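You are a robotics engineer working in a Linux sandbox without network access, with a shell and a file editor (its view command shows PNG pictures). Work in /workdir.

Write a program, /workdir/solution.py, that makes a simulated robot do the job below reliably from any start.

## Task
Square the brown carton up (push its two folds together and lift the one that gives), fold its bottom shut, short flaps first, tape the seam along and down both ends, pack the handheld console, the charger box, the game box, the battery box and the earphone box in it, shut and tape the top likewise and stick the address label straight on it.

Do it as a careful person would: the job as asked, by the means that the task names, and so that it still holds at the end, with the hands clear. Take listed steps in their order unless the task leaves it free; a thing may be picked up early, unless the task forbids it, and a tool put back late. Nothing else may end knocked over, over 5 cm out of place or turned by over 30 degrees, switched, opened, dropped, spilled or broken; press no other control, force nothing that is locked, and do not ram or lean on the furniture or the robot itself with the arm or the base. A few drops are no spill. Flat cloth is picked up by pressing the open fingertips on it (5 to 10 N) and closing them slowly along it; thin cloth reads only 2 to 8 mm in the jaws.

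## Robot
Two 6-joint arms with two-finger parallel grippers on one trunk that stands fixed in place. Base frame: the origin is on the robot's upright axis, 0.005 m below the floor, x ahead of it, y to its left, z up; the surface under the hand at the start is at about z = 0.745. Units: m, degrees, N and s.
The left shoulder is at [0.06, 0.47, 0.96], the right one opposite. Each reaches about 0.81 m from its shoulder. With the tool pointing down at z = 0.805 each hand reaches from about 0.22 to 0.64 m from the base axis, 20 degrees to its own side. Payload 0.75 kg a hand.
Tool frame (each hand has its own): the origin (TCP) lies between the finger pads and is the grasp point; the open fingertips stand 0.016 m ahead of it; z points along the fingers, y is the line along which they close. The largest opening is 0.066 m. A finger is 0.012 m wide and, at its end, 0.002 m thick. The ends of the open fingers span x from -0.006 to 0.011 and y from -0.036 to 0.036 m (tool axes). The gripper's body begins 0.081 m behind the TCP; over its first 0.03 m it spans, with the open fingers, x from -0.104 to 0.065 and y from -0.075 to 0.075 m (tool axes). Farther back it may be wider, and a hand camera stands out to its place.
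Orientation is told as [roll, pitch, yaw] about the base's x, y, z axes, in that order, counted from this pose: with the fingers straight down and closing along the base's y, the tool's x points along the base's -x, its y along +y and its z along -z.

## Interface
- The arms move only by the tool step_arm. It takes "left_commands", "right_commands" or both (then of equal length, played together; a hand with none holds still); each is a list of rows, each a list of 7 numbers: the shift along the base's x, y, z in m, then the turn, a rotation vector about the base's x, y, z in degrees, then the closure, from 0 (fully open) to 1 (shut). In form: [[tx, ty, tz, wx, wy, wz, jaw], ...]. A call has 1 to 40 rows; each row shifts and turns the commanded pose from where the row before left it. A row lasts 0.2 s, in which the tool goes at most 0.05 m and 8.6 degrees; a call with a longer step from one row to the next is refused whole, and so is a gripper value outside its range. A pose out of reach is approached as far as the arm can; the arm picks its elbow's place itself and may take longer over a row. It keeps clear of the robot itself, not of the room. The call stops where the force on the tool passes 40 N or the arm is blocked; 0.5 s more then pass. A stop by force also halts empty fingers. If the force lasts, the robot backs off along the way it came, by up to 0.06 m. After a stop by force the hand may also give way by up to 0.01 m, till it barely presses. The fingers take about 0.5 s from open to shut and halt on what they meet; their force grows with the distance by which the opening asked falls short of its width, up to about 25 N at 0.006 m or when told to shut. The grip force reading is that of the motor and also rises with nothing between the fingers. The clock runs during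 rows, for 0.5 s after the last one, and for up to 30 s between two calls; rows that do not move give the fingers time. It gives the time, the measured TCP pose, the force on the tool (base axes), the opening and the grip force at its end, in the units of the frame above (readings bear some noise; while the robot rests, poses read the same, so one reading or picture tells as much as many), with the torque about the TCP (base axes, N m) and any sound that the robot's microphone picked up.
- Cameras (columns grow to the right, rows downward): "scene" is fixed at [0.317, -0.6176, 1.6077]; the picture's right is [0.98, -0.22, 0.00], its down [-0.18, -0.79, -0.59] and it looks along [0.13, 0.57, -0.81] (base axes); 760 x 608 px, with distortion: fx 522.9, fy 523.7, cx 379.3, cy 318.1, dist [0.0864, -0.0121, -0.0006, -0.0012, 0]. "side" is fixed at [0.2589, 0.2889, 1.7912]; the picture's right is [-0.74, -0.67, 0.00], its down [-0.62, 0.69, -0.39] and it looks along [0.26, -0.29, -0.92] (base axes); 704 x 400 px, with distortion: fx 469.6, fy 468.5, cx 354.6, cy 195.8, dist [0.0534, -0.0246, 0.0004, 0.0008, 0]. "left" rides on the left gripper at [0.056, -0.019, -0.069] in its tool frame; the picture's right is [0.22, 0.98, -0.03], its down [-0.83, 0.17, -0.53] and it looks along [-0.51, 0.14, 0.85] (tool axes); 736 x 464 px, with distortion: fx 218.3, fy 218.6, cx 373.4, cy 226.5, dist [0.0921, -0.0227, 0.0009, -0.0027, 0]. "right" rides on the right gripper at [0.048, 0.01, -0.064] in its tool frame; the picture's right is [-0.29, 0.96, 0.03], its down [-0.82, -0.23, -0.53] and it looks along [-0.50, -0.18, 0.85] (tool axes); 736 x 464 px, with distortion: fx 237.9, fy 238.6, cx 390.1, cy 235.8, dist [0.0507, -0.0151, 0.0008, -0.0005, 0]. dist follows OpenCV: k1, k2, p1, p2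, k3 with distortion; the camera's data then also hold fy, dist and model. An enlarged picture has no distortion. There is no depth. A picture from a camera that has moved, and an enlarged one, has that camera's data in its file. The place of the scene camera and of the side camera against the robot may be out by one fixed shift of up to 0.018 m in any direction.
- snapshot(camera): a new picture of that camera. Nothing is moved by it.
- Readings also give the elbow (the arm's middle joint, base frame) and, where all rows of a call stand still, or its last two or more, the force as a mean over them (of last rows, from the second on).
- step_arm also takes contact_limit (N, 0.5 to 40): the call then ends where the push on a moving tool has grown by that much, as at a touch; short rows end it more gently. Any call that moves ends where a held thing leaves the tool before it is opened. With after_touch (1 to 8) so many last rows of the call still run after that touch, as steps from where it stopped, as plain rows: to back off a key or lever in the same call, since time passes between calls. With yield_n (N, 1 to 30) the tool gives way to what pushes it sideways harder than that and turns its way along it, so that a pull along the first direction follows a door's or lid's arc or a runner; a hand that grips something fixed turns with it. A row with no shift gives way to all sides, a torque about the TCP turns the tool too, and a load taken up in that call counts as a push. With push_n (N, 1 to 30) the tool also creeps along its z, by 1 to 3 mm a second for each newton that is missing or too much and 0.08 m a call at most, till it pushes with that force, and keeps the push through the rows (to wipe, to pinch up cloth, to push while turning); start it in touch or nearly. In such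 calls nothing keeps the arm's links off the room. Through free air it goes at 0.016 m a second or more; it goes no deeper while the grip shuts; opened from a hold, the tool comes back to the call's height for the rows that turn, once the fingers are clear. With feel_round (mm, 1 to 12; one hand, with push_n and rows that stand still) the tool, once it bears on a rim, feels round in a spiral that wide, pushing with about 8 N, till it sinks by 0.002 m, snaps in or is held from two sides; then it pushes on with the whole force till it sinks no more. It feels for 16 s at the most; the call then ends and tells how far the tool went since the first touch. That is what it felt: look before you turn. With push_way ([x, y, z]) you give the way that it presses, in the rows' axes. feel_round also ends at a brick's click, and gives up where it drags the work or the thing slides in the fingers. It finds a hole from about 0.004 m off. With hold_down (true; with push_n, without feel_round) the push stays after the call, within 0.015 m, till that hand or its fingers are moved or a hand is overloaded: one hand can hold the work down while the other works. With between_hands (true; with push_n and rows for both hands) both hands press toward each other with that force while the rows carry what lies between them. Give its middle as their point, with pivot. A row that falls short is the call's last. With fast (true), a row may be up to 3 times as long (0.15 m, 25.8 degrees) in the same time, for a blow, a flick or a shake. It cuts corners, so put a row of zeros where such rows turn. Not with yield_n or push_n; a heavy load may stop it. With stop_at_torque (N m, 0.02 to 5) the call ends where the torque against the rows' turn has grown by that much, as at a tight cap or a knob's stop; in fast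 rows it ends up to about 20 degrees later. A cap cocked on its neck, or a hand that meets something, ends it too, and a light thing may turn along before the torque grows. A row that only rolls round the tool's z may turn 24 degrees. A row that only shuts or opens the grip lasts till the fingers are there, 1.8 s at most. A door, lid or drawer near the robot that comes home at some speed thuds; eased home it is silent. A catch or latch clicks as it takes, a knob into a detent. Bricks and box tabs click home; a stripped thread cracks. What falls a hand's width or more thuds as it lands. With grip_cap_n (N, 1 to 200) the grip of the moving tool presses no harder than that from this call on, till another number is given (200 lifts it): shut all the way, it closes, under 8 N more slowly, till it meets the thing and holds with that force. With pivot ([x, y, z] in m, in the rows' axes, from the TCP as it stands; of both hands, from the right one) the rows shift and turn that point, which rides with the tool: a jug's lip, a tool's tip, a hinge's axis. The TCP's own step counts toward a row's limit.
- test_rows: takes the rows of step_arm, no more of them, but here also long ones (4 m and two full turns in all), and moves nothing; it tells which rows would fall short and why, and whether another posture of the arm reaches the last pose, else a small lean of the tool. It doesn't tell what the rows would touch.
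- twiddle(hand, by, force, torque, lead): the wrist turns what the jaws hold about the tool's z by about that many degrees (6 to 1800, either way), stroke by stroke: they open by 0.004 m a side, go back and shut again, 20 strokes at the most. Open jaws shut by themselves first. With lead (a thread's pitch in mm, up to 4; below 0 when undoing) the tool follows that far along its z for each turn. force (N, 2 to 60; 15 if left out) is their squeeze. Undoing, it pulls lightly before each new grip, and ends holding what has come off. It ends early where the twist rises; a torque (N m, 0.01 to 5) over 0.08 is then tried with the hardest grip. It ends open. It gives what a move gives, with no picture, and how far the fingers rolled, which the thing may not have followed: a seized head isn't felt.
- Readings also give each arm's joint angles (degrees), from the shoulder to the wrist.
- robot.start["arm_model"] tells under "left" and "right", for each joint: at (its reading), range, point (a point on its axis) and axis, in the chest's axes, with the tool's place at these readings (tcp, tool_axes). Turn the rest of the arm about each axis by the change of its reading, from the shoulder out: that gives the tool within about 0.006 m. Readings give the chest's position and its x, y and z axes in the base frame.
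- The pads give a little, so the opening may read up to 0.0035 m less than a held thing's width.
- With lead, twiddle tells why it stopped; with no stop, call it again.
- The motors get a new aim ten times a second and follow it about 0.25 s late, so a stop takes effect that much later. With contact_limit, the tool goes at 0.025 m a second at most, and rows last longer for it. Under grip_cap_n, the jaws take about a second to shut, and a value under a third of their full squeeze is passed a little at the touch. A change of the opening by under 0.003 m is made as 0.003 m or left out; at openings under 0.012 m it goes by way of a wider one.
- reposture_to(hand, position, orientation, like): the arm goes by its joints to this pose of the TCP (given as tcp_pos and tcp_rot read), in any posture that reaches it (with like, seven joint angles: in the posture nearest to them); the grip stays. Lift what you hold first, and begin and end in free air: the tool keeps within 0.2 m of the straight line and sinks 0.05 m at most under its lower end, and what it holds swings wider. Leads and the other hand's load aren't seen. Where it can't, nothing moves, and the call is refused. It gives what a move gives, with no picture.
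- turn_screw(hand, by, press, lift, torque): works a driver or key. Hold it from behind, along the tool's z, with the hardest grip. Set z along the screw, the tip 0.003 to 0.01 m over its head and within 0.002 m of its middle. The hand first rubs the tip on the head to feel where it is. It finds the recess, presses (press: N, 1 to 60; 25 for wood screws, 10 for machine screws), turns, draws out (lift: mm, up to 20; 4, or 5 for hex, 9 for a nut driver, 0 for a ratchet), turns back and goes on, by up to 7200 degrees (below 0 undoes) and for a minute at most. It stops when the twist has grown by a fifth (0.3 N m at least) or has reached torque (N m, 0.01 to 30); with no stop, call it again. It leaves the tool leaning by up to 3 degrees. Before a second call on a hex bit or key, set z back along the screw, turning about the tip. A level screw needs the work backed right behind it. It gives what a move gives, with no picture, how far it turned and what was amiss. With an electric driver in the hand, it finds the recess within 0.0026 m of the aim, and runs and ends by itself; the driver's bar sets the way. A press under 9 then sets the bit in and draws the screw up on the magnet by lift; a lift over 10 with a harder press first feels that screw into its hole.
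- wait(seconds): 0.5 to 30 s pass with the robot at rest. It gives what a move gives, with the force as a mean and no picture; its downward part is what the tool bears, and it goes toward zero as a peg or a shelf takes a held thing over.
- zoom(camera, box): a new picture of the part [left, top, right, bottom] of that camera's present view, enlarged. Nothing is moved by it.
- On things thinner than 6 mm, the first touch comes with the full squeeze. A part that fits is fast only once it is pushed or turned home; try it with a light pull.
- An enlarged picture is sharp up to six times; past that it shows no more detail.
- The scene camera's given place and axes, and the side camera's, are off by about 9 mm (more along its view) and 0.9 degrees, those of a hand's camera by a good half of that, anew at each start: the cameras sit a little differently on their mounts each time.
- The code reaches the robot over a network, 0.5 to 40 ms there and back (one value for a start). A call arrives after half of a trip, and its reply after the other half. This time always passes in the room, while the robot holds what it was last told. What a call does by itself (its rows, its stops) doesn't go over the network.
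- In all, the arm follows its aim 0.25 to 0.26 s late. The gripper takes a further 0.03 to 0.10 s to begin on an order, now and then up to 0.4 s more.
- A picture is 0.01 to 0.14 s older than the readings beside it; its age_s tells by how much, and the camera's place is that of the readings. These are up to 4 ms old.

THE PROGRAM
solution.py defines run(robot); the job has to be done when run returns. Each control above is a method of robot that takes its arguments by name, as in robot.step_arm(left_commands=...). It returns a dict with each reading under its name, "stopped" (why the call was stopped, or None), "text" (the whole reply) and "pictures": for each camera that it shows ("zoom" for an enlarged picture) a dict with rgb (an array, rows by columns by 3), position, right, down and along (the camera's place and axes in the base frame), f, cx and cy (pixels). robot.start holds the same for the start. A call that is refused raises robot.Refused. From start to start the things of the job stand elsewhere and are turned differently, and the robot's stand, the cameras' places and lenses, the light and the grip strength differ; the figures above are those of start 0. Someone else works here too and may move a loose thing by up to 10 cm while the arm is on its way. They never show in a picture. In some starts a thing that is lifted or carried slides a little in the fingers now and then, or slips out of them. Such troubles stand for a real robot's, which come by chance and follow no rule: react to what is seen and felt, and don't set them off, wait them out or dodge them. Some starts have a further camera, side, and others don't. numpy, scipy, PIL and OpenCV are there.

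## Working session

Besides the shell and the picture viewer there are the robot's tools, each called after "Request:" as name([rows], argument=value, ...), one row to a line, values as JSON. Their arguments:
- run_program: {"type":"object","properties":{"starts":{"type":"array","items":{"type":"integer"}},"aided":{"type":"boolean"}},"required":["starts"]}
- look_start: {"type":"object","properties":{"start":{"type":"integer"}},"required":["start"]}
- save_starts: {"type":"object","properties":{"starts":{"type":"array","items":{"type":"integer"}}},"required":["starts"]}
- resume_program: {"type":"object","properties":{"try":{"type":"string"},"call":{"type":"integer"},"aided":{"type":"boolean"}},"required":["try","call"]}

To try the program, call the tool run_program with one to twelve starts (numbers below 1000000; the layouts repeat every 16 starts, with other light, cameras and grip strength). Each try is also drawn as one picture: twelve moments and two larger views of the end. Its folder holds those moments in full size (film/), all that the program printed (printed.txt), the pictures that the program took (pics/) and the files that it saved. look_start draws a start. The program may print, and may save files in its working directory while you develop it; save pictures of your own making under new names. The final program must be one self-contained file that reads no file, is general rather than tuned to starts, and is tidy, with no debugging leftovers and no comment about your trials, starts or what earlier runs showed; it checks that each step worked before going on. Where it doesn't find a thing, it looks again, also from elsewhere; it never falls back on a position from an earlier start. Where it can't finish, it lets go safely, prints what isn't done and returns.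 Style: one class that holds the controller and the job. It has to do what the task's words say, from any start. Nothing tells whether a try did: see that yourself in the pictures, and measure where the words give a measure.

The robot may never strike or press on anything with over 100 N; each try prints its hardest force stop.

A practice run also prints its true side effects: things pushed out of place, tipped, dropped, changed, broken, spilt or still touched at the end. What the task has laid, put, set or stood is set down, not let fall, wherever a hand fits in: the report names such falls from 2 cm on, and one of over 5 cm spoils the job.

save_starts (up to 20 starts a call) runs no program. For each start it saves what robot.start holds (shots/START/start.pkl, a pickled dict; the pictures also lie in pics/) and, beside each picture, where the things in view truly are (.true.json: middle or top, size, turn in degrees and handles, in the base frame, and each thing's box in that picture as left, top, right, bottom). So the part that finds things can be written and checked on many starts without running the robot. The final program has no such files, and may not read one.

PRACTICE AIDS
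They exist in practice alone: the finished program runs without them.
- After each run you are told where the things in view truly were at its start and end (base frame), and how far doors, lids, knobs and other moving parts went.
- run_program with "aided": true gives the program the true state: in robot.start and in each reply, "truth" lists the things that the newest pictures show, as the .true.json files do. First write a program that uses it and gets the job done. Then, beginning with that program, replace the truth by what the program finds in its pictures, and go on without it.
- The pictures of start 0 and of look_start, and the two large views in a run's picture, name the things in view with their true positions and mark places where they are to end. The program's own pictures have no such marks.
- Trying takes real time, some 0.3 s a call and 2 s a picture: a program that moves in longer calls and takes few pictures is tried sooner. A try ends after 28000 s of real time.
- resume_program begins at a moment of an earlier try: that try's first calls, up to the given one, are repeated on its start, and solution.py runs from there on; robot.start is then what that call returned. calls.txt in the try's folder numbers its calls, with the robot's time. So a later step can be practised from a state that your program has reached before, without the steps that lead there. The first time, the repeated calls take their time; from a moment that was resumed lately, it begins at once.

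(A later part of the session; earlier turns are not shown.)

```bash
cd /workdir && cat src/a_head.py src/a2_sight.py
```

```text
"""Erects, packs, tapes and labels a carton with two soft-jointed arms.

Places are in the base frame (m) and angles in degrees. A hand's place is the
point midway between its fingertips.
"""
from collections import namedtuple
from contextlib import suppress
from functools import partial

import cv2
import numpy as np
from scipy import sparse
from scipy.sparse.csgraph import connected_components
from scipy.spatial.transform import Rotation

X, Y, Z = np.eye(3)
HANDS = ("left", "right")
SIDE = {"left": 1, "right": -1}

# The arms: links, joint ranges, and how the soft joints trail their command.
SHOULDER = {hand: np.array([0.06, 0.47 * SIDE[hand], 0.96]) for hand in HANDS}
UPPER_ARM, FOREARM, HAND, TIP = np.array([0.0595, 0, 0.3]), 0.3, 0.2157, 0.016
MIRROR = {"left": np.array([-1, 1, 1, -1, 1, -1]), "right": np.ones(6)}
LOWEST = np.array([-170, -100, 22, -172, 10, -173])
HIGHEST = np.array([170, 68, 172, 172, 123, 173])
GIVE = np.array([0.35, 0.216, 0.25, 0.65, 0.4, 3.0])  # degrees per N m
SAG = np.array([0, 0.21, 0.11, 0.48, 0.25, 0])  # degrees per N m of the arm's own weight
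STICTION = np.array([0.15, 0.6, 0.42, 0.16, 0.22, 0.2])  # degrees
DRAG = np.array([0.15, 0.8, 1.05, 0.04, 0.17, 0.01])  # N m of friction in the force reading
DOWN = np.diag([-1.0, 1, -1])

# Postures (right arm; mirrored for the left) from which the hand cameras see the leaflet and the table.
SURVEY = [(75, -10, 110, -45, 65, 40), (60, 5, 135, -115, 40, 105), (80, 10, 135, -80, 85, 20), (40, 20, 100, -80, 40, -40),
          (80, -5, 120, -85, 60, -130), (0, -25, 140, 45, 25, -150), (-15, 0, 110, 70, 60, -110), (-10, 15, 60, 30, 95, -125),
          (20, 25, 95, 95, 30, -60), (-15, -30, 130, 65, 95, -5), (20, 20, 80, 70, 45, 75), (-5, -25, 135, 105, 45, 125)]

# The carton: its walls and flaps, and the spot (x, y, heading of the seam) where both hands reach it best.
LONG, SHORT, DEEP, FLAP = 0.224, 0.153, 0.101, 0.075
TALL, LOW = 0.175, 0.104  # the height of its rim when it stands on open flaps, and on shut ones
ABREAST = (0.425, 0.055, -90)

# The tape gun in its own axes: toward the roller, toward the roll's side, and up as it lies.
ROLLER, ROLL, GRIP = np.array([0.1415, -0.0505, 0]), np.array([0.037, 0.009, 0]), np.array([-0.036, -0.017, -0.014])
GUN_WEIGHT, GUN_HOLD, GUN_GIVE = 4.5, 0.45, 12  # N; N m that the fingers bear, and degrees per N m beyond that

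BOARD, LABEL = (0.24, 0.34), (0.114, 0.076)

# What is packed: usual size, hue, and berth along and across the seam. Those that share a berth are stacked.
ITEMS = {"handheld console": ((0.121, 0.053, 0.0195), 180, (-0.069, 0)), "charger box": ((0.065, 0.048, 0.034), 220, (0, -0.034)),
         "game box": ((0.07, 0.052, 0.018), 3, (0.069, 0.018)), "battery box": ((0.06, 0.04, 0.02), 47, (0, 0.036)),
         "earphone box": ((0.052, 0.052, 0.026), 130, (0, 0.036))}
SCREEN = (0.485, 0.79, 1)  # the console's screen, as shares of its size

# Fitting shapes to pictures: the contrast of a faint edge, and for each round the blur (mm), the step (mm) and the tries kept.
FAINT, BLURS = 0.2, (7, 3, 1)
ROUNDS = [(7, 8, 40), (7, 6, 30), (7, 5, 30), (3, 4, 20), (3, 3, 12), (3, 3, 8), (3, 2, 6), (1, 2, 4), (1, 1, 2), (1, 1, 1), (1, 0.5, 1), (1, 0.5, 1)]

# Where the hands look from at the carton, and at the gun and the label; and the places at which the left one looks for items.
BOTH_EYES, LEFT_EYE, RIGHT_EYE = {"left": (0.3, 0.28, 1.13), "right": (0.3, -0.22, 1.13)}, {"left": (0.36, 0.42, 1.13)}, {"right": (0.29, -0.31, 1.1)}
SWEEPS = [((0.52, 0.32), (0.52, 0.5)), ((0.36, 0.5), (0.34, 0.2), (0.6, 0.16)), ((0.5, 0.68), (0.3, 0), (0.6, -0.08))]

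Aim = namedtuple("Aim", "place axes jaw push", defaults=(None,) * 4)
Arm = namedtuple("Arm", "place axes elbow wrist points hinges")
View = namedtuple("View", "camera place axes focal centre lens rgb")


def unit(v):
    return np.asarray(v, float) / np.linalg.norm(v, axis=-1, keepdims=True)


def lean(a, b, degrees):
    """The direction a, leaned toward the perpendicular direction b."""
    angle = np.radians(degrees)[..., None]
    return np.cos(angle) * a + np.sin(angle) * b


def turn(vector):
    """The matrix of a rotation vector in degrees."""
    return Rotation.from_rotvec(np.radians(vector)).as_matrix()


def turn_of(matrix):
    return np.degrees(Rotation.from_matrix(matrix).as_rotvec())


def heading(v):
    return np.degrees(np.arctan2(v[1], v[0]))


def wrap(degrees, period=360):
    return (degrees + period / 2) % period - period / 2


def tool(along, closing):
    """Tool axes with the fingers along one direction and closing along another."""
    z = unit(along)
    y = unit(closing - z * np.dot(closing, z))
    return np.column_stack([np.cross(y, z), y, z])


def level(yaw):
    """The level directions along a heading and to the left of it."""
    return lean(X, Y, yaw), lean(Y, -X, yaw)


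def facing(way, tilt, roll=0):
    """Tool axes that point down and, by the tilt, along a level way, with the fingers spread across it."""
    return turn(roll * way) @ tool(lean(-Z, way, tilt), np.cross(Z, way))


def outside(spot, size, points):
    """How far points lie outside a level rectangle at a spot."""
    local = (np.asarray(points)[..., :2] - spot[:2]) @ np.transpose(level(spot[2]))[:2]
    return (np.abs(local) - np.divide(size[:2], 2)).max(-1)


def outline(spot, size, count=5):
    """Points (x, y) spread over a level rectangle at a spot."""
    a, b = np.meshgrid(*[np.linspace(-0.5, 0.5, count)] * 2)
    return spot[:2] + np.column_stack([a.ravel(), b.ravel()]) * size[:2] @ np.array(level(spot[2]))[:, :2]


def size_of(name, item):
    return item[3] * np.array(ITEMS[name][0])


def forward(hand, q):
    """The arm at joint angles q, with a point on each joint's axis and that axis."""
    base, upper, fore, roll, pitch, spin = turn(np.array([Z, Y, Y, Z, Y, Z]) * np.asarray(q)[:, None])
    upper = base @ upper
    fore = upper @ fore
    roll = fore @ roll
    axes = roll @ pitch @ spin
    elbow = SHOULDER[hand] + upper @ UPPER_ARM
    wrist = elbow + FOREARM * fore[:, 2]
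    return Arm(wrist + HAND * axes[:, 2], axes, elbow, wrist,
               np.array([SHOULDER[hand], SHOULDER[hand], elbow, wrist, wrist, wrist]),
               np.array([Z, upper[:, 1], upper[:, 1], fore[:, 2], roll[:, 1], axes[:, 2]]))


def inverse(hand, place, axes):
    """Joint angles for a pose; out of reach, those of the stretched arm."""
    wrist = place - HAND * axes[:, 2] - SHOULDER[hand]
    upper, crank = np.linalg.norm(UPPER_ARM), np.arctan2(UPPER_ARM[0], UPPER_ARM[2])
    bend = np.arccos(np.clip((wrist @ wrist - upper ** 2 - FOREARM ** 2) / (2 * upper * FOREARM), -1, 1))
    lift = np.arctan2(np.hypot(*wrist[:2]), wrist[2]) - np.arctan2(FOREARM * np.sin(bend), upper + FOREARM * np.cos(bend))
    m = (turn(Z * heading(wrist)) @ turn(Y * np.degrees(lift + bend))).T @ axes
    return np.degrees([np.arctan2(wrist[1], wrist[0]), lift - crank, bend + crank, np.arctan2(m[1, 2], m[0, 2]),
                       np.arccos(np.clip(m[2, 2], -1, 1)), np.arctan2(m[2, 1], -m[2, 0])])


def leeway(q):
    """Degrees by which a posture keeps off the joints' ends and the singular postures."""
    return min(np.min(q - LOWEST), np.min(HIGHEST - q))


def jacobian(arm):
    """Joint torques for a unit force (first three columns) and torque at the fingertips."""
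    return np.hstack([np.cross(arm.hinges, arm.place - arm.points), arm.hinges])


def own_weight(arm):
    """Joint torques of the arm's own weight."""
    masses = ((arm.elbow, 8, 2), (arm.wrist, 4, 3), (arm.wrist + 0.1 * arm.axes[:, 2], 8, 6))
    return sum(np.cross(arm.hinges, at - arm.points) @ (-weight * Z) * (np.arange(6) < joints) for at, weight, joints in masses)


def project(view, points):
    """Pixels of points; those behind or beside the camera land far outside the picture."""
    local = (points - view.place).astype(np.float32) @ view.axes.astype(np.float32)
    depth = np.maximum(local[..., 2], 1e-4)
    x, y = np.clip(local[..., 0] / depth, -9, 9), np.clip(local[..., 1] / depth, -9, 9)
    k1, k2, p1, p2 = view.lens[:4]
    r = np.minimum(x * x + y * y, 3.5)
    gain = 1 + k1 * r + k2 * r * r
    return np.stack([(x * gain + 2 * p1 * x * y + p2 * (r + 2 * x * x)) * view.focal[0] + view.centre[0],
                     (y * gain + 2 * p2 * x * y + p1 * (r + 2 * y * y)) * view.focal[1] + view.centre[1]], -1)


def in_sight(view, points, pixels):
    height, width = view.rgb.shape[:2]
    return ((pixels[..., 0] > 3) & (pixels[..., 0] < width - 4) & (pixels[..., 1] > 3) & (pixels[..., 1] < height - 4)
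            & (unit(points - view.place) @ view.axes[:, 2] > 0.5))


def resample(view, points):
    """The colours at a grid of points, and which of these are in the picture."""
    pixels = project(view, points)
    return cv2.remap(view.rgb, pixels, None, cv2.INTER_CUBIC, borderMode=cv2.BORDER_REPLICATE), in_sight(view, points, pixels)


def grid(middle, across, down, half_width, half_height, step):
    a, b = np.meshgrid(np.arange(-half_width, half_width, step), np.arange(-half_height, half_height, step))
    return middle + a[..., None] * across + b[..., None] * down


def landmarks(view, plane):
    """Features of a picture laid flat on a plane: their places on it, and their descriptors."""
    middle, across, down, half_width, half_height = plane
    points = grid(*plane, 0.001)
    flat, seen = resample(view, points)
    flat = cv2.cvtColor(flat, cv2.COLOR_RGB2GRAY)
    seen &= np.abs(unit(points - view.place) @ np.cross(across, down)) > 0.3
    sift = cv2.SIFT_create(700, 3, 0.025, enable_precise_upscale=True)
    keys = list({key.pt: key for key in sift.detect(flat, seen.astype(np.uint8)) if key.size < 25}.values())
    for key in keys:
        key.angle = 0
    if len(keys) < 10:
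        return np.zeros((0, 3)), np.zeros((0, 128))
    keys, codes = sift.compute(flat, keys)
    at = np.array([key.pt for key in keys]) * 0.001 - [half_width, half_height]
    return middle + at @ np.array([across, down]), np.sqrt(codes / np.maximum(codes.sum(1, keepdims=True), 1))


def pair_up(views, marks, flat):
    """Index pairs of the landmarks that two views share."""
    (points_a, codes_a), (points_b, codes_b) = marks
    if len(points_a) and len(points_b):
        unlike = 2 - 2 * codes_a @ codes_b.T
        unlike[(points_a ** 2).sum(1)[:, None] + (points_b ** 2).sum(1) - 2 * points_a @ points_b.T > 0.16 ** 2] = 2
        b, best = unlike.argmin(1), np.partition(unlike, 1, 1)
        a = np.flatnonzero((best[:, 0] < np.minimum(0.6 * best[:, 1], 0.2)) & (unlike.argmin(0)[b] == np.arange(len(b))))
        if len(a) >= 10:
            rays = [(points - view.place) @ view.axes for view, points in zip(views, (points_a[a], points_b[b[a]]))]
            rays = [ray[:, :2] / ray[:, 2:] for ray in rays]
            agree = (cv2.findHomography(*rays, cv2.RANSAC, 0.005) if flat
                     else cv2.findEssentialMat(*rays, np.eye(3), cv2.RANSAC, 0.99, 0.004))[1]
            if agree is not None and agree.sum() >= 10:
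                return np.column_stack([a, b[a]])[agree.ravel() > 0]
    return np.zeros((0, 2), int)


def sightings(views):
    """Landmarks seen from three views or more: each sighting's view, landmark and rough place."""
    leaflet = (np.array([0.8, 0.08, 0.87]), -Y, -unit([0.6, 0, 0.8]), 0.42, 0.28)
    table = (np.array([0.48, 0.03, 0.785]), -Y, -X, 0.62, 0.28)
    marks = [landmarks(view, plane) for plane in (leaflet, table) for view in views]
    first, n = np.cumsum([0] + [len(points) for points, _ in marks]), len(views)
    links = np.vstack([pair_up((views[a % n], views[b % n]), (marks[a], marks[b]), a < n) + first[[a, b]]
                       for a in range(2 * n) for b in range(a - a % n, a)])
    which = connected_components(sparse.coo_matrix((np.ones(len(links)), links.T), (first[-1],) * 2), False)[1]
    seen_from = np.repeat(np.arange(2 * n) % n, np.diff(first))
    count, distinct = np.bincount(which), np.bincount(np.unique(which * n + seen_from) // n)
    keep = ((count >= 3) & (distinct >= 0.9 * count))[which]
    return seen_from[keep], np.unique(which[keep], return_inverse=True)[1], np.vstack([points for points, _ in marks])[keep]

def facing_view(view, at, half):
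    """The view as a lens without distortion would give it that looks straight at a place, with a pixel to each mm there."""
    axes = tool(at - view.place, view.axes[:, 1])
    rgb, seen = resample(view, grid(at, *axes.T[:2], half, half, 0.001))
    return View(view.camera, view.place, axes, (1000 * np.linalg.norm(at - view.place),) * 2, (1000 * half,) * 2, [0] * 4, rgb * seen[..., None])


def edge_fields(view):
    """For each of the blurs, how clearly an edge runs through each pixel, as a complex number at twice the edge's angle."""
    logs = np.log(cv2.GaussianBlur(view.rgb.astype(np.float32), None, 1) + 15)
    logs += 1.5 * (logs - logs.mean(2, keepdims=True))
    slope = cv2.Sobel(logs, -1, 0, 1) - 1j * cv2.Sobel(logs, -1, 1, 0)
    field = (slope ** 2).mean(2) / ((np.abs(slope) ** 2).mean(2) + FAINT ** 2)
    field *= cv2.erode(view.rgb.any(2).astype(np.uint8), np.ones((11, 11)), borderValue=0)
    field = np.dstack([field.real, field.imag])
    fields = {blur: np.hypot(blur, 1.5) / 1.5 * (cv2.GaussianBlur(field, None, blur) - cv2.blur(field, (6 * blur + 13,) * 2)) for blur in BLURS}
    return {blur: np.pad(field[1:-1, 1:-1] @ np.complex64([1, 1j]), 1) for blur, field in fields.items()}


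def unhidden(view, plates, points):
    """Which points no plate (a parallelogram, by its corners) hides from a view."""
    sides = np.stack([plates[:, 1] - plates[:, 0], plates[:, 3] - plates[:, 0], view.place - plates[:, 0]], 1)
    near = points + 0.004 * unit(view.place - points)
    local = np.einsum("...pi,pij->...pj", near[..., None, :] - plates[:, 0], np.linalg.pinv(sides))
    return ~((local[..., 2] < 0) & (np.abs(local[..., :2] / (1 - local[..., 2:]) - 0.5) < 0.49).all(-1)).any(-1)


def edges_of(plates):
    return np.stack([plates, np.roll(plates, -1, -2)], -2).reshape(len(plates), -1, 2, 3)


def fit(views, shape, guess, spread):
    """The parameters of a shape under which its edges best match those in the views, and how well they do (0 to 1).

    The shape turns rows of parameters into line segments and the plates that hide them."""
    rng, guess, spread = np.random.default_rng(0), np.array(guess, float), np.array(spread, float)
    lines = shape(np.vstack([guess, guess + np.diag(spread) / 100]))[0]
    lever = 100 * np.abs(lines[1:] - lines[0]).max((1, 2, 3))
    middle, lengths = lines[0].mean((0, 1)), np.linalg.norm(lines[0, :, 1] - lines[0, :, 0], axis=1)
    views = [facing_view(view, middle, round(np.linalg.norm(lines[0] - middle, axis=2).max() + spread[0] + 0.02, 2)) for view in views]
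    fields = [edge_fields(view) for view in views]
    counts = np.ceil(200 * lengths / lengths.sum()).astype(int)
    line, share = np.repeat(np.arange(len(counts)), counts), np.float32(np.concatenate([(np.arange(n) + rng.uniform(0.2, 0.8)) / n for n in counts]))

    def scores(tries, blur):
        lines, plates = shape(tries)
        points = lines[0, line, 0] + share[:, None] * (lines[0, line, 1] - lines[0, line, 0])
        total, weight = 0, 0
        for view, field in zip(views, fields):
            shown = unhidden(view, plates[0], points)
            local = np.float32((lines - view.place) @ view.axes)
            ends = (local[..., 0] + 1j * local[..., 1]) * np.float32(view.focal[0]) / np.maximum(local[..., 2], 0.01)
            run = ends[..., 1] - ends[..., 0]
            pixels = ends[:, line[shown], 0] + share[shown] * run[:, line[shown]]
            row, column = (np.clip(part + np.float32(view.centre[0] + 0.5), 0, len(view.rgb) - 1).astype(np.int32) for part in (pixels.imag, pixels.real))
            total += (field[blur][row, column] * ((run.conj() / (np.abs(run) + 1e-3)) ** 2)[:, line[shown]]).real.sum(1)
            weight += view.rgb[row[0], column[0]].any(1).sum()
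        return total / max(weight, 1)

    best, count = guess[None], int(np.clip(np.prod(lever[:3] / 0.007), 1000, 16000))
    tries = guess + spread * rng.uniform(-1, 1, (count, len(guess))) * np.minimum(rng.uniform(0, 6, (count, 1)), 1)
    for blur, step, keep in ROUNDS:
        tries = np.vstack([best, np.clip(tries, guess - spread, guess + spread)])
        score = scores(tries, blur)
        order = np.argsort(-score)
        cells = np.round((tries[order] - guess)[:, :3] / np.maximum(spread[:3], 1e-9) * lever[:3] / (step / 1000))
        best = tries[order[np.sort(np.unique(cells, axis=0, return_index=True)[1])[:keep]]]
        noise = rng.standard_t(1.5, (400, len(guess))) * (rng.random((400, len(guess))) < 3 / (len(guess) + 1))
        tries = best[np.arange(400) % len(best)] + noise * spread * np.minimum(step / 1000 / np.maximum(lever, 1e-9), 0.5)
    return best[0], score.max()


def placed(rows, points, height=0.0):
    """Points in a thing's own axes (one set for each row, or one for all) at the spots with which the rows begin."""
    axes = np.stack([*level(rows[:, 2]), np.tile(Z, (len(rows), 1))], 1)
    flat = np.reshape(points, (len(points), -1, 3)) @ axes + (rows[:, :3] * [1, 1, 0] + np.multiply.outer(height, Z))[:, None]
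    return flat.reshape(len(rows), *np.shape(points)[1:])


def swept(start, end, by):
    """The plates that segments sweep."""
    return np.stack(np.broadcast_arrays(start, end, end + by, start + by), -2)


def block(low, high):
    """The top and the sides of an upright block."""
    ring = np.array([[low[0], low[1], low[2]], [high[0], low[1], low[2]], [high[0], high[1], low[2]], [low[0], high[1], low[2]]], float)
    rise = (high[2] - low[2]) * Z
    return np.vstack([[ring + rise], swept(ring, np.roll(ring, -1, 0), rise)])


def circle(middle, radius, count=18):
    ring = middle + radius * level(np.linspace(0, 360, count + 1))[0]
    return np.stack([ring[:-1], ring[1:]], 1)


def sleeve_shape(rows, rim):
    """The carton as it lies on one wall: x, y, heading, the angle of the side walls, and the table's height."""
    rise = 0.152 * lean(X, Z, np.maximum(rows[:, 3], 2))[:, None] + 0.002 * Z
    start = 0.111 * np.outer([-1, 1, 1, -1], X) + rise * np.array([[0], [0], [1], [1]]) + np.outer([3, 3, 3, 7], Z) / 1000
    end = np.roll(start, -1, 1)
    inset = 0.004 * unit(end - start)
    walls = placed(rows, swept(start - DEEP / 2 * Y, end - DEEP / 2 * Y, DEEP * Y), rows[:, 4])
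    plates = placed(rows, swept(start + inset - 0.126 * Y, end - inset - 0.126 * Y, (rim + 0.077) * Y), rows[:, 4])
    slots = np.stack([plates[:, 3, ::3], plates[:, 3, ::3] * 0.7 + plates[:, 3, ::-3] * 0.3], 2)
    return np.hstack([edges_of(plates), edges_of(walls)[:, 8::2], slots, slots]), plates


def carton_shape(rows, table, rim):
    """The standing carton: x, y, heading, shear, and the angles of the near, far, left and right flap."""
    along, across = np.tile(X, (len(rows), 1)), level(rows[:, 3])[1]
    ring = np.stack([a * (LONG / 2 + 0.001) * along + b * (SHORT / 2 + 0.002) * across for a, b in ((-1, -1), (-1, 1), (1, 1), (1, -1))], 1) + rim * Z
    start, end = ring[:, [0, 2, 1, 3]], ring[:, [1, 3, 2, 0]]
    hinge = unit(end - start)
    flaps = swept(start + 0.004 * hinge, end - 0.004 * hinge, FLAP * lean(Z, np.cross(hinge, Z), np.clip(rows[:, 4:], -90, 90)))
    flaps[:, :2] -= 0.003 * Z
    plates = placed(rows, np.hstack([swept(start, end, -rim * Z), flaps]), table)
    return edges_of(plates), plates


def item_shape(rows, name, table):
    """An item: x, y, heading, its size as a share of the usual one, and the height of its foot."""
    plates = block((-0.5, -0.5, 0), (0.5, 0.5, 1))
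    if "console" in name:
        plates = np.vstack([plates * [1, 1, 0.7] + 0.15 * Z, *[plates[:1] * SCREEN] * 2])
    plates = placed(rows, np.multiply.outer(rows[:, 3], plates * ITEMS[name][0]), table + rows[:, 4])
    return edges_of(plates), plates


def gun_body():
    """The gun's lines and plates in its own axes."""
    handle, hub = block((-0.153, -0.027, -0.015), (-0.024, -0.007, 0.015)), block(ROLL - 0.046, ROLL + [0.046, 0.046, 0.02])[:1]
    roll, roller = circle(ROLL + 0.024 * Z, 0.054), circle(ROLLER + 0.026 * Z, 0.012, 10)
    tape = swept(np.array([[0.085, 0.0335, -0.024]]), np.array([0.131, -0.056, -0.024]), 0.048 * Z)
    lines = [edges_of(np.vstack([handle[:1], handle[:1] - 0.03 * Z, tape])[None])[0], roll, roll - 0.048 * Z, circle(ROLL + 0.024 * Z, 0.0375), roller, roller]
    return np.vstack(lines), np.vstack([handle, tape, hub, hub - 0.04 * Z, swept(roll[:, 0], roll[:, 1], -0.048 * Z)])


def feeder_body():
    """The lines and plates of the feeder with its label, in the label's axes."""
    label = block((-LABEL[0] / 2, -LABEL[1] / 2, 0), (LABEL[0] / 2, LABEL[1] / 2, 0))[:1]
    feeder = block((-0.026, -0.058, -0.075), (0.084, 0.058, -0.003))
    return edges_of(np.vstack([label, label, label, feeder[:1]])[None])[0], np.vstack([label, feeder])


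def rigid_shape(body, rows):
    """A rigid body that lies level: x, y, heading and height."""
    return [placed(rows, part[None], rows[:, 3]) for part in body]


def without_fingers(view, arm, width):
    """A hand camera's view with its own fingers blacked out."""
    rgb, back = view.rgb.copy(), np.linspace(0, 0.09, 30)[:, None]
    for side in (-1, 1):
        finger = np.vstack([(x * (0.006 + 0.33 * back) * X + side * (width / 2 + y) * Y - back * Z) for x in (-1, 1) for y in (0.08 * back - 0.001, 0.003 + 0.6 * back)])
        finger = arm.place + finger @ arm.axes.T
        cv2.fillConvexPoly(rgb, cv2.convexHull(np.int32(project(view, finger[(finger - view.place) @ view.axes[:, 2] > 0.01]))), 0)
    return view._replace(rgb=rgb)


def hue_match(rgb, hue):
    """How strongly each pixel has a hue."""
    hues, saturation, value = cv2.split(cv2.cvtColor(np.float32(rgb / 255), cv2.COLOR_RGB2HSV))
    return np.exp(-(wrap(hues - hue) / 20) ** 2) * saturation ** 3 * np.clip(value * 10 - 1, 0, 1)


def patches(views, hue, middle, half, count):
    """The places (x, y) of the strongest patches of a hue in a level rectangle."""
    points = grid(middle, X, Y, *half, 0.003)
    strength = sum(hue_match(rgb, hue) * seen for rgb, seen in (resample(view, points) for view in views))
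    strength = cv2.GaussianBlur(strength, None, 6) - cv2.GaussianBlur(strength, None, 16)
    peaks = (strength == cv2.dilate(strength, np.ones((25, 25)))) & (strength >= 0.4 * strength.max())
    return points[peaks][np.argsort(-strength[peaks])[:count], :2]


def held_shape(rows, place, axes):
    """The gun in the air: its shift and turn, in its own axes, from a pose."""
    turned = (axes @ turn(rows[:, 3:])).transpose(0, 2, 1)[:, None]
    return [(place + rows[:, :3] @ axes.T)[:, None, None] + part @ turned for part in gun_body()]


def label_shape(rows):
    """A label that droops from its near end: x, y and heading as if it lay level, its height, its droop and its roll."""
    slopes = rows[:, 4:5] * (1 - np.linspace(1, 0, 6) ** 3)
    spine = np.cumsum(np.pad(LABEL[0] / 6 * lean(X, -Z, slopes), ((0, 0), (1, 0), (0, 0))), 1) - LABEL[0] / 2 * X
    across = LABEL[1] * lean(Y, -Z, rows[:, 5:6])
    plates = placed(rows, swept(spine[:, :-1] - across / 2, spine[:, 1:] - across / 2, across), rows[:, 3])
    return edges_of(plates)[:, [3, 21, *range(0, 24, 2)]], plates


def tape_contrast(view, places, normals, across):
    """By how much the colour at places along a strip differs from that on both sides of it; NaN where the view does not show them."""
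    rgb, seen = resample(view, places[:, None] + np.add.outer([-0.042, 0, 0.042], np.linspace(-0.01, 0.01, 9)).reshape(-1, 1) * across)
    bands = np.log(rgb.reshape(len(places), 3, -1, 3).mean(2) + 15)
    bands += 1.5 * (bands - bands.mean(2, keepdims=True))
    shown = (seen & rgb.any(2) & (rgb[..., 1] < 245)).all(1) & (np.sum(unit(view.place - places) * normals, 1) > 0.15)
    return np.where(shown, np.linalg.norm(bands[:, ::2] - bands[:, 1:2], axis=2).min(1), np.nan)
```

```bash
cd /workdir && cat src/b_core.py src/c_see.py
```

```text
class Job:
    """The controller of both arms, their eyes, and the steps of the job."""

    def __init__(self, robot):
        self.robot = robot
        self.now = robot.start
        self.sounds = []
        self.first = {camera: (camera, picture, self.reading(camera) if camera in HANDS else None)
                      for camera, picture in robot.start["pictures"].items()}
        self.fixed = [camera for camera in self.first if camera not in HANDS]
        self.offset = {hand: np.zeros(6) for hand in HANDS}  # true minus read joint angles
        self.mount = {camera: np.zeros(6) for camera in (*HANDS, *self.fixed)}  # true minus given seat (mm, degrees)
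        self.jaw = {hand: 0.0 for hand in HANDS}
        self.load = {hand: 0.0 for hand in HANDS}
        self.squeeze = 200
        self.goal, self.command, self.push, self.way = {}, {}, {}, {}
        for hand in HANDS:
            self.take_over(hand)
        self.table, self.boards, self.items, self.packed = None, [], {}, {}
        self.carton, self.upright, self.rim, self.taped = None, False, TALL, {TALL: False, LOW: False}
        self.held, self.gun_shift, self.label_miss = None, np.zeros(3), None
        # The middles of the parts of the table that are searched first.
        self.sleeve, self.gun, self.label = np.array([[0.45, 0.12, -92, 2], [0.45, -0.27, 0, 0.78], [0.38, -0.39, 0, 0.825]])

    # ------------------------------------------------------------------ arms

    def call(self, control, **arguments):
        reply = getattr(self.robot, control)(**arguments)
        if "left_tcp_pos" in reply:
            self.now = reply
        for line in reply["text"].splitlines():
            if line.startswith("heard:"):
                self.sounds += line[6:].replace(",", " ").split()
        return reply

    def reading(self, hand):
        """The hand's place and axes as the motors tell them."""
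        axes = Rotation.from_euler("xyz", self.now[hand + "_tcp_rot"], degrees=True).as_matrix() @ DOWN
        return self.now[hand + "_tcp_pos"] + TIP * axes[:, 2], axes

    def joints(self, hand):
        return inverse(hand, *self.reading(hand)) + self.offset[hand]

    def pose(self, hand):
        return forward(hand, self.joints(hand))

    def width(self, hand):
        return self.now[hand + "_width"]

    def force(self, hand):
        """The force on the hand, without its load and the joints' friction."""
        arm = self.pose(hand)
        friction = DRAG + [0, 0.085 * abs(own_weight(arm)[1]), 0, 0, 0, 0]
        phantom = np.linalg.lstsq(jacobian(arm), self.way[hand] * friction, rcond=None)[0][:3]
        return self.now[hand + "_wrist_force"] + phantom + self.load[hand] * Z

    def lead(self, hand, q):
        """The TCP command under which the arm stands at q, given its load, push and way of motion."""
        arm = forward(hand, q)
        torque, weight = jacobian(arm)[:, :3] @ (self.push[hand] + self.load[hand] * Z), own_weight(arm)
        stiction = STICTION + [0, 0.07 * abs(weight[1] - torque[1]), 0, 0, 0, 0]
        arm = forward(hand, q - self.offset[hand] - SAG * weight + stiction * self.way[hand] + GIVE * torque)
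        return arm.place - TIP * arm.axes[:, 2], arm.axes

    def take_over(self, hand):
        """Starts afresh from where the arm has come to rest under its weight."""
        self.goal[hand] = self.joints(hand)
        self.push[hand] = np.zeros(3)
        self.way[hand] = np.clip(SAG * own_weight(self.pose(hand)) / STICTION, -1, 1)
        self.command[hand] = self.lead(hand, self.goal[hand])

    def trim(self, hand, share=0.6):
        """Corrects the book-kept command by where the arm stands in free air."""
        (place, axes), (seen_place, seen_axes) = self.command[hand], self.lead(hand, self.joints(hand))
        self.command[hand] = place + share * (seen_place - place), turn(share * turn_of(seen_axes @ axes.T)) @ axes

    def play(self, paths):
        """Runs lists of (joint angles, jaw, push), one for each hand that moves, side by side."""
        for hand, path in paths.items():
            postures = np.array([self.goal[hand]] + [step[0] for step in path])
            if min(map(leeway, postures)) < min(0, leeway(postures[0]) - 1) or np.abs(np.diff(postures, axis=0)).max() > 40:
                raise RuntimeError(f"the {hand} hand cannot get to {forward(hand, postures[-1]).place.round(2)}")
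        rows = {hand: [] for hand in paths}
        for i in range(max(map(len, paths.values()))):
            steps = {}
            for hand, path in paths.items():
                q, self.jaw[hand], self.push[hand] = path[min(i, len(path) - 1)]
                self.way[hand] = np.clip(self.way[hand] + (q - self.goal[hand]) / 0.08, -1, 1)
                self.goal[hand] = q
                (old_place, old_axes), (place, axes) = self.command[hand], self.lead(hand, q)
                steps[hand], self.command[hand] = np.r_[place - old_place, turn_of(axes @ old_axes.T)], (place, axes)
            parts = 1 + int(max(max(np.linalg.norm(s[:3]) / 0.0499, np.linalg.norm(s[3:]) / 8.55) for s in steps.values()))
            for hand in paths:
                rows[hand] += [[*(steps[hand] / parts).tolist(), float(self.jaw[hand])]] * parts
        for i in range(0, max(map(len, rows.values())), 40):
            reply = self.call("step_arm", grip_cap_n=self.squeeze, **{hand + "_commands": rows[hand][i:i + 40] for hand in rows})
            stopped = reply["stopped"] or "".join(line for line in reply["text"].splitlines() if "out of reach" in line)
            if stopped:
                for hand in HANDS if "force" in stopped else paths:
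                    self.take_over(hand)
                raise RuntimeError(f"the arms were stopped: {stopped}")

    def path(self, hand, aims, shares, wristwise=False):
        """Postures along straight lines through the aims; shares tells for each leg how far along it each one lies."""
        q, jaw, push, path = self.goal[hand], self.jaw[hand], self.push[hand], []
        for aim, leg in zip(aims, shares):
            start = forward(hand, q)
            place, axes = (old if new is None else new for old, new in zip(start[:2], aim))
            end, end_push = inverse(hand, place, axes), push if aim.push is None else aim.push * np.ones(3)
            jaw, swing = jaw if aim.jaw is None else aim.jaw, turn_of(axes @ start.axes.T)
            for share in leg:
                at = start.place + share * (place - start.place)
                between = q + share * (end - q) if wristwise else inverse(hand, at, turn(share * swing) @ start.axes)
                for _ in range(5 * wristwise):
                    arm = forward(hand, between)
                    slope = jacobian(arm)[:3, :3]
                    between[:3] += np.degrees(np.linalg.solve(slope @ slope.T + 1e-4 * np.eye(3), slope @ (at - arm.place)))
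                    between[2] = max(between[2], min(q[2], end[2], 50))
                path.append((between, jaw, push + share * (end_push - push)))
            q, push = end, end_push
        return path

    def move(self, left=None, right=None, speed=0.1, spin=30, wristwise=False):
        """Takes the hands through their aims, leg by leg together, at so many m and degrees a second at most.

        Wristwise, the wrist's joints turn evenly; otherwise the tool does."""
        aims = {hand: aim if isinstance(aim, list) else [aim] for hand, aim in zip(HANDS, (left, right)) if aim is not None}
        seconds = np.zeros(max(map(len, aims.values())))
        for hand in aims:
            ends = [(self.goal[hand], None, self.push[hand])] + self.path(hand, aims[hand], [[1]] * len(seconds))
            for i, ((q, _, push), (end, _, end_push)) in enumerate(zip(ends, ends[1:])):
                a, b = forward(hand, q), forward(hand, end)
                swing = max(np.linalg.norm(turn_of(b.axes @ a.axes.T)), np.abs(end - q).max() * (1 if wristwise else 0.6))
                seconds[i] = max(seconds[i], np.linalg.norm(b.place - a.place) / speed, swing / spin, np.linalg.norm(end_push - push) / 20)
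        shares = [np.linspace(0, 1, 2 + int(time / 0.201))[1:] for time in seconds]
        self.play({hand: self.path(hand, aims[hand], shares, wristwise) for hand in aims})

    def fly(self, left=None, right=None, speed=0.2, spin=38):
        """A move through free air, which ends at rest and corrects the command by what is read there."""
        aims = {hand: (aim if isinstance(aim, list) else [aim]) + [Aim()] for hand, aim in zip(HANDS, (left, right)) if aim is not None}
        self.move(**aims, speed=speed, spin=spin, wristwise=True)
        for hand in aims:
            self.trim(hand)

    def together(self, pairs, **pace):
        """Takes both hands through a list of (left aim, right aim)."""
        self.move(*map(list, zip(*pairs)), **pace)

    def shifted(self, hand, by, jaw=None):
        """The aim that lies so far from the present one, without any push."""
        return Aim(forward(hand, self.goal[hand]).place + by, None, jaw, 0)

    def grip(self, hand, jaw, seconds=0.8):
        self.move(**{hand: [Aim(jaw=jaw)] * round(seconds / 0.2)})

    def clasp(self, hand, what, width, slack, squeeze=200):
        """Shuts the hand on a thing that should be about so wide."""
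        self.squeeze = squeeze
        self.grip(hand, 1, 1.2)
        if abs(self.width(hand) - width) > slack:
            raise RuntimeError(f"the {hand} hand has missed {what}")
        self.load[hand] = 1

    def release(self, hand):
        self.load[hand], self.squeeze = 0, 200
        self.grip(hand, max(0.0, 1 - (self.width(hand) + 0.011) / 0.066))

    def withdraw(self):
        """Sets down what each hand holds and lifts it clear of the work, as far as it can get."""
        for hand in HANDS:
            with suppress(RuntimeError):
                while self.load[hand] and self.width(hand) > 0.001 and self.force(hand)[2] < 6 and self.pose(hand).place[2] > self.table + 0.012:
                    self.move(**{hand: self.shifted(hand, -0.008 * Z)})
            with suppress(RuntimeError):
                self.release(hand)
            for _ in range(4):
                place = self.pose(hand).place
                with suppress(RuntimeError):
                    if place[2] < 1:
                        self.fly(**{hand: Aim(place + 0.065 * Z + 0.01 * unit(SHOULDER[hand] + 0.3 * X - place), push=0)}, speed=0.1)

    # ------------------------------------------------------------------ cameras

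    def shoot(self, camera, at=None, half=None):
        """A picture with the pose read beside it; a fixed camera's may be enlarged round a place."""
        if at is None:
            picture = self.call("snapshot", camera=camera)["pictures"][camera]
        else:
            whole = self.view(*self.first[camera])
            size = np.array(whole.rgb.shape[1::-1])
            reach = np.minimum(whole.focal[0] * half / np.linalg.norm(at - whole.place) * size / size[1], size / 2)
            middle = np.clip(project(whole, at), reach, size - reach)
            picture = self.call("zoom", camera=camera, box=[int(edge) for edge in (*(middle - reach), *(middle + reach))])["pictures"]["zoom"]
        return camera, picture, self.reading(camera) if camera in HANDS else None

    def view(self, camera, picture, reading):
        """The picture with the camera's true place and axes."""
        place = np.array(picture["position"])
        axes = Rotation.from_matrix(np.column_stack([picture["right"], picture["down"], picture["along"]])).as_matrix()
        shift, twist = self.mount[camera][:3] / 1000, turn(self.mount[camera][3:])
        if reading is None:
            place, axes = place + shift, twist @ axes
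        else:
            arm = forward(camera, inverse(camera, *reading) + self.offset[camera])
            place, axes = arm.place + arm.axes @ ((place - reading[0]) @ reading[1] + shift), arm.axes @ twist @ reading[1].T @ axes
        return View(camera, place, axes, (float(picture["f"]), float(picture.get("fy", picture["f"]))),
                    (float(picture["cx"]), float(picture["cy"])), [float(k) for k in picture.get("dist", [0] * 4)], picture["rgb"])

    def adjust(self, shots):
        """Finds the joints' offsets and the cameras' seats under which all pictures show the same room.

        Returns for each camera how many of its sightings agree."""
        views = [self.view(*shot) for shot in shots]
        seen_from, which, rough = sightings(views)
        places, axes = (np.array(column) for column in list(zip(*views))[1:3])
        rays = np.einsum("ni,nij->nj", unit(rough - places[seen_from]), axes[seen_from])
        noise = np.array([max(0.5 / view.focal[0], 0.0006) for view in views])[seen_from]
        guess = np.column_stack([np.bincount(which, column) for column in rough.T]) / np.bincount(which)[:, None]
        points = guess.copy()
        unknowns = [(hand, self.offset[hand], i, spread) for hand in HANDS for i, spread in enumerate((1.5, 0.3, 0.3, 3, 3, 3))]
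        unknowns += [(camera, seat, i, spread * (1 if camera in HANDS else 2)) for camera, seat in self.mount.items()
                     for i, spread in enumerate((5, 5, 5, 0.4, 0.4, 0.4))]
        prior = np.array([spread ** -2.0 for *_, spread in unknowns])
        for step in range(25):
            views = [self.view(*shot) for shot in shots]
            places, axes = (np.array(column) for column in list(zip(*views))[1:3])
            if step % 8 == 0:
                effect = np.zeros((len(views), 6, len(unknowns)))
                for k, (camera, values, i, _) in enumerate(unknowns):
                    values[i] += 0.01
                    for v in (v for v, view in enumerate(views) if view.camera == camera):
                        moved = self.view(*shots[v])
                        effect[v, :, k] = np.r_[moved.place - places[v], np.radians(turn_of(moved.axes @ axes[v].T))] / 0.01
                    values[i] -= 0.01
            seen = np.einsum("nij,nj->ni", axes[seen_from], rays)
            reach = points[which] - places[seen_from]
            miss = unit(reach) - seen
            error, tolerance = np.linalg.norm(miss, axis=1) / noise, max(1.2, 40 * 0.75 ** step)
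            weight = (1 / (1 + (error / tolerance) ** 2) / noise / tolerance)[:, None, None]
            by_point = weight * (np.eye(3) - seen[:, :, None] * seen[:, None]) / np.linalg.norm(reach, axis=1)[:, None, None]
            by_view = np.concatenate([-by_point, weight * np.cross(np.eye(3), seen[:, None])], 2)
            a = np.column_stack([(by_view @ effect[seen_from]).reshape(-1, len(unknowns)), (weight[:, 0] * miss).ravel()])
            b = sparse.bsr_matrix((by_point, which, np.arange(len(which) + 1)))
            firmness = np.tile(100.0 * np.eye(3), (len(points), 1, 1))
            np.add.at(firmness, which, by_point @ by_point)
            coupling = b.T @ a
            coupling[:, -1] += 100 * (points - guess).ravel()
            follow = np.linalg.solve(firmness, coupling.reshape(len(points), 3, -1)).reshape(coupling.shape)
            normal = a.T @ a - coupling.T @ follow
            now = np.array([values[i] for _, values, i, _ in unknowns])
            change = -np.linalg.solve(normal[:-1, :-1] + np.diag(prior), normal[:-1, -1] + prior * now)
            points -= (follow @ np.r_[change, 1]).reshape(-1, 3)
            for (_, values, i, _), by in zip(unknowns, change):
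                values[i] += by
        return {camera: int(sum(views[v].camera == camera for v in seen_from[error < 2])) for camera in self.mount}


    def vantage(self, hand, eye, at):
        """The aim at which the hand's camera looks from one place at another."""
        _, picture, (place, axes) = self.first[hand]
        way = unit(at - eye)
        turned = tool(way, np.cross(Z, way)) @ tool(picture["along"] @ axes, Y).T
        return Aim(eye - turned @ ((picture["position"] - place) @ axes), turned, 0, 0)

    def survey(self):
        """Learns where the hands and the cameras truly are."""
        self.fly(*[Aim(np.array([0.33, 0.35 * SIDE[hand], 1.05]), DOWN) for hand in HANDS])
        shots = []
        for posture in SURVEY:
            self.fly(*[Aim(*forward(hand, MIRROR[hand] * posture)[:2]) for hand in HANDS])
            shots += [self.shoot(hand) for hand in HANDS]
        self.fly(*[Aim(np.array([0.25, 0.55 * SIDE[hand], 1.05]), DOWN) for hand in HANDS])
        for camera in self.fixed:
            shots.append(self.shoot(camera))
            shots += [self.shoot(camera, np.array(at), 0.2) for at in ((0.8, 0.04, 0.87), (0.5, 0.42, 0.75), (0.42, -0.32, 0.78), (0.45, 0.03, 0.75))]
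        self.adjust(shots)

    def eye_view(self, hand):
        return without_fingers(self.view(*self.shoot(hand)), self.pose(hand), self.width(hand))

    def look(self, at, half, hands):
        """Views of a place from some hands and from the fixed cameras."""
        return [self.eye_view(hand) for hand in hands] + [self.view(*self.shoot(camera, at, half)) for camera in self.fixed]

    def looks(self, at, half, eyes, glance=False):
        """Ever new sets of views of a place, each with how much more widely to search. A glance, from where the hands are, may come first."""
        if glance:
            yield self.look(at, half, eyes), 0
        for step, wider in ((0 * Z, 0), (0.08 * X, 0.04), (0.08 * Z, 0.12)):
            self.fly(**{hand: self.vantage(hand, eye + step, at) for hand, eye in eyes.items()})
            yield self.look(at, half + wider, eyes), wider

    def find(self, what, shape, guess, spread, sure, eyes, glance=False):
        """The parameters of a shape that fits fresh views with a sure score."""
        lines = shape(np.array([guess], float))[0].reshape(-1, 3)
        at = (lines.min(0) + lines.max(0)) / 2
        for views, wider in self.looks(at, max(0.16, np.linalg.norm(lines - at, axis=1).max()), eyes, glance):
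            found, score = fit(views, shape, guess, np.r_[spread[:3] + wider * np.array([1, 1, 200]), spread[3:]])
            if score > sure:
                return found
        raise RuntimeError(f"{what} is not to be seen")

    def see_sleeve(self, glance=False):
        self.sleeve = self.find("the carton", partial(sleeve_shape, rim=self.rim), [*self.sleeve, self.table], (0.12, 0.16, 35, 60, 0.003), 0.12, BOTH_EYES, glance)[:4]
        self.sleeve[3] = max(self.sleeve[3], 2)

    def see_carton(self, short=10, long=10):
        """Finds the standing carton, whose short and long flaps may be so many degrees from where they are expected."""
        shape = partial(carton_shape, table=self.table, rim=self.rim)
        self.carton = self.find("the carton", shape, self.carton, (0.11, 0.11, 25, 12, short, short, long, long), 0.14, BOTH_EYES)
        self.carton[4:] = np.clip(self.carton[4:], -90, 90)

    def see_rest(self):
        """Finds out whether the squared carton lies or stands, and on which end."""
        rim = LOW if self.taped[TALL] else TALL
        ends = [(rim, 0)] + [(TALL, 90)] * self.taped[TALL]
        for views, wider in self.looks(self.on_table(ABREAST, 0.09)[0], 0.2, BOTH_EYES):
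            reach = (0.12 + wider, 0.12 + wider, 35)
            fits = [fit(views, partial(sleeve_shape, rim=rim), [*self.sleeve, self.table], (*reach, 15, 0.003))]
            fits += [fit(views, partial(carton_shape, table=self.table, rim=height), [*ABREAST, 0] + [flaps] * 4, (*reach, 15, 10, 10, 10, 10)) for height, flaps in ends]
            best = np.argmax([score for _, score in fits])
            found, score = fits[best]
            if score > 0.14:
                if best:
                    self.carton, self.rim, self.upright = found, ends[best - 1][0], True
                else:
                    self.sleeve, self.rim, self.upright = found[:4], rim, False
                return
        raise RuntimeError("the carton is not to be seen")

    def see_tape(self):
        """Looks whether tape lies all along the seam and down both ends."""
        self.see_carton(long=50)
        middle, e, across = self.on_table(self.carton, self.rim)
        self.fly(self.vantage("left", middle - 0.23 * e + 0.06 * across + 0.17 * Z, middle + 0.06 * e),
                 self.vantage("right", middle + 0.23 * e - 0.105 * across + 0.1 * Z, middle + 0.04 * e))
        places = [(middle + along * e + 0.004 * Z, Z) for along in np.linspace(-0.103, 0.103, 15)]
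        places += [(middle + (LONG / 2 + 0.002) * way - depth * Z, way) for way in (e, -e) for depth in (0.008, 0.023, 0.038)]
        contrasts = [tape_contrast(self.eye_view(hand), *map(np.array, zip(*places)), across) for hand in HANDS]
        self.taped[self.rim] = bool(np.nanmin(np.fmax(*contrasts)) > 0.2)

    def see_gun(self, glance=False):
        shape = partial(rigid_shape, gun_body())
        self.gun = self.find("the tape gun", shape, self.gun, (0.14, 0.14, 35, 0.012), 0.22, RIGHT_EYE, glance)

    def see_label(self, glance=False):
        shape = partial(rigid_shape, feeder_body())
        self.label = self.find("the label", shape, self.label, (0.14, 0.14, 35, 0.015), 0.3, RIGHT_EYE, glance)

    def fit_item(self, views, name, guess, spread):
        """An item's spot, scale and foot height near a guess, and the fit's score."""
        return fit(views, partial(item_shape, name=name, table=self.table), guess, spread)

    def in_carton(self, item):
        return self.upright and outside(self.carton, (LONG, SHORT), item) < 0

    def see_items(self, *views):
        """Finds the items not yet known to be packed, by their colours or where they were last, from more and more places."""
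        last, self.items, views, at = self.items, {}, list(views), np.array([0.5, 0.35, self.table + 0.025])
        for sweep, targets in enumerate(SWEEPS):
            for target in targets:
                self.fly(self.vantage("left", np.array([0.2 + 0.3 * target[0], 0.21 + 0.5 * target[1], 1.13]), np.r_[target, at[2]]))
                views.append(self.eye_view("left"))
            fixed = self.look(at + 0.05 * Y, 0.27 + 0.1 * sweep, [])
            for name, (size, hue, _) in ITEMS.items():
                if name not in (*self.packed, *self.items):
                    spots, reach = patches(views + fixed, hue, at, (0.33, 0.35 + 0.15 * sweep), 3), 0.025 + size[0] / 8
                    fits = [self.fit_item(views + fixed, name, (*spot, 0, 1, 0.005), (reach, reach, 90, 0.1, 0.006)) for spot in spots]
                    fits += [self.fit_item(views[:1], name, last[name], (0.025, 0.025, 25, 0.02, 0.005))] if name in last and self.in_carton(last[name]) else []
                    item, score = max(fits, key=lambda found: found[1])
                    if score > 0.25:
                        (self.packed if self.in_carton(item) else self.items)[name] = item
            if len(self.items) + len(self.packed) == len(ITEMS):
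                return
        self.packed.update({name: item for name, item in last.items() if self.in_carton(item) and name not in (*self.packed, *self.items)})
        if not self.items and len(self.packed) < len(ITEMS):
            raise RuntimeError("an item is not to be seen")

    def see_packing(self):
        """Finds the carton, which items are in it, and where the others are."""
        self.see_carton()
        middle, e, _ = self.on_table(self.carton, 0.23)
        self.fly(Aim(middle - 0.05 * e, tool(lean(-Z, e, 14), -e), 0))
        self.see_items(self.eye_view("left"))

    def find_things(self):
        """Finds the label, the gun and the table's height, the items, the two boards and the flat carton."""
        self.see_label()
        self.gun[3] = self.label[3] - 0.046
        self.see_gun()
        self.table = (self.label[3] + self.gun[3]) / 2 - 0.06
        self.see_items()
        top = block((*np.divide(BOARD, -2), 0), (*np.divide(BOARD, 2), 0.008))[:1]
        shape = partial(rigid_shape, (edges_of(top[None])[0], top))
        self.boards = [self.find("a board", shape, [*np.mean([thing[:2] for thing in things], 0), 0, self.table], (0.09, 0.09, 90, 0.002), 0.2, eye, True)
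                       for things, eye in (((self.gun, self.label), RIGHT_EYE), (self.items.values(), LEFT_EYE))]
        self.see_sleeve()
```

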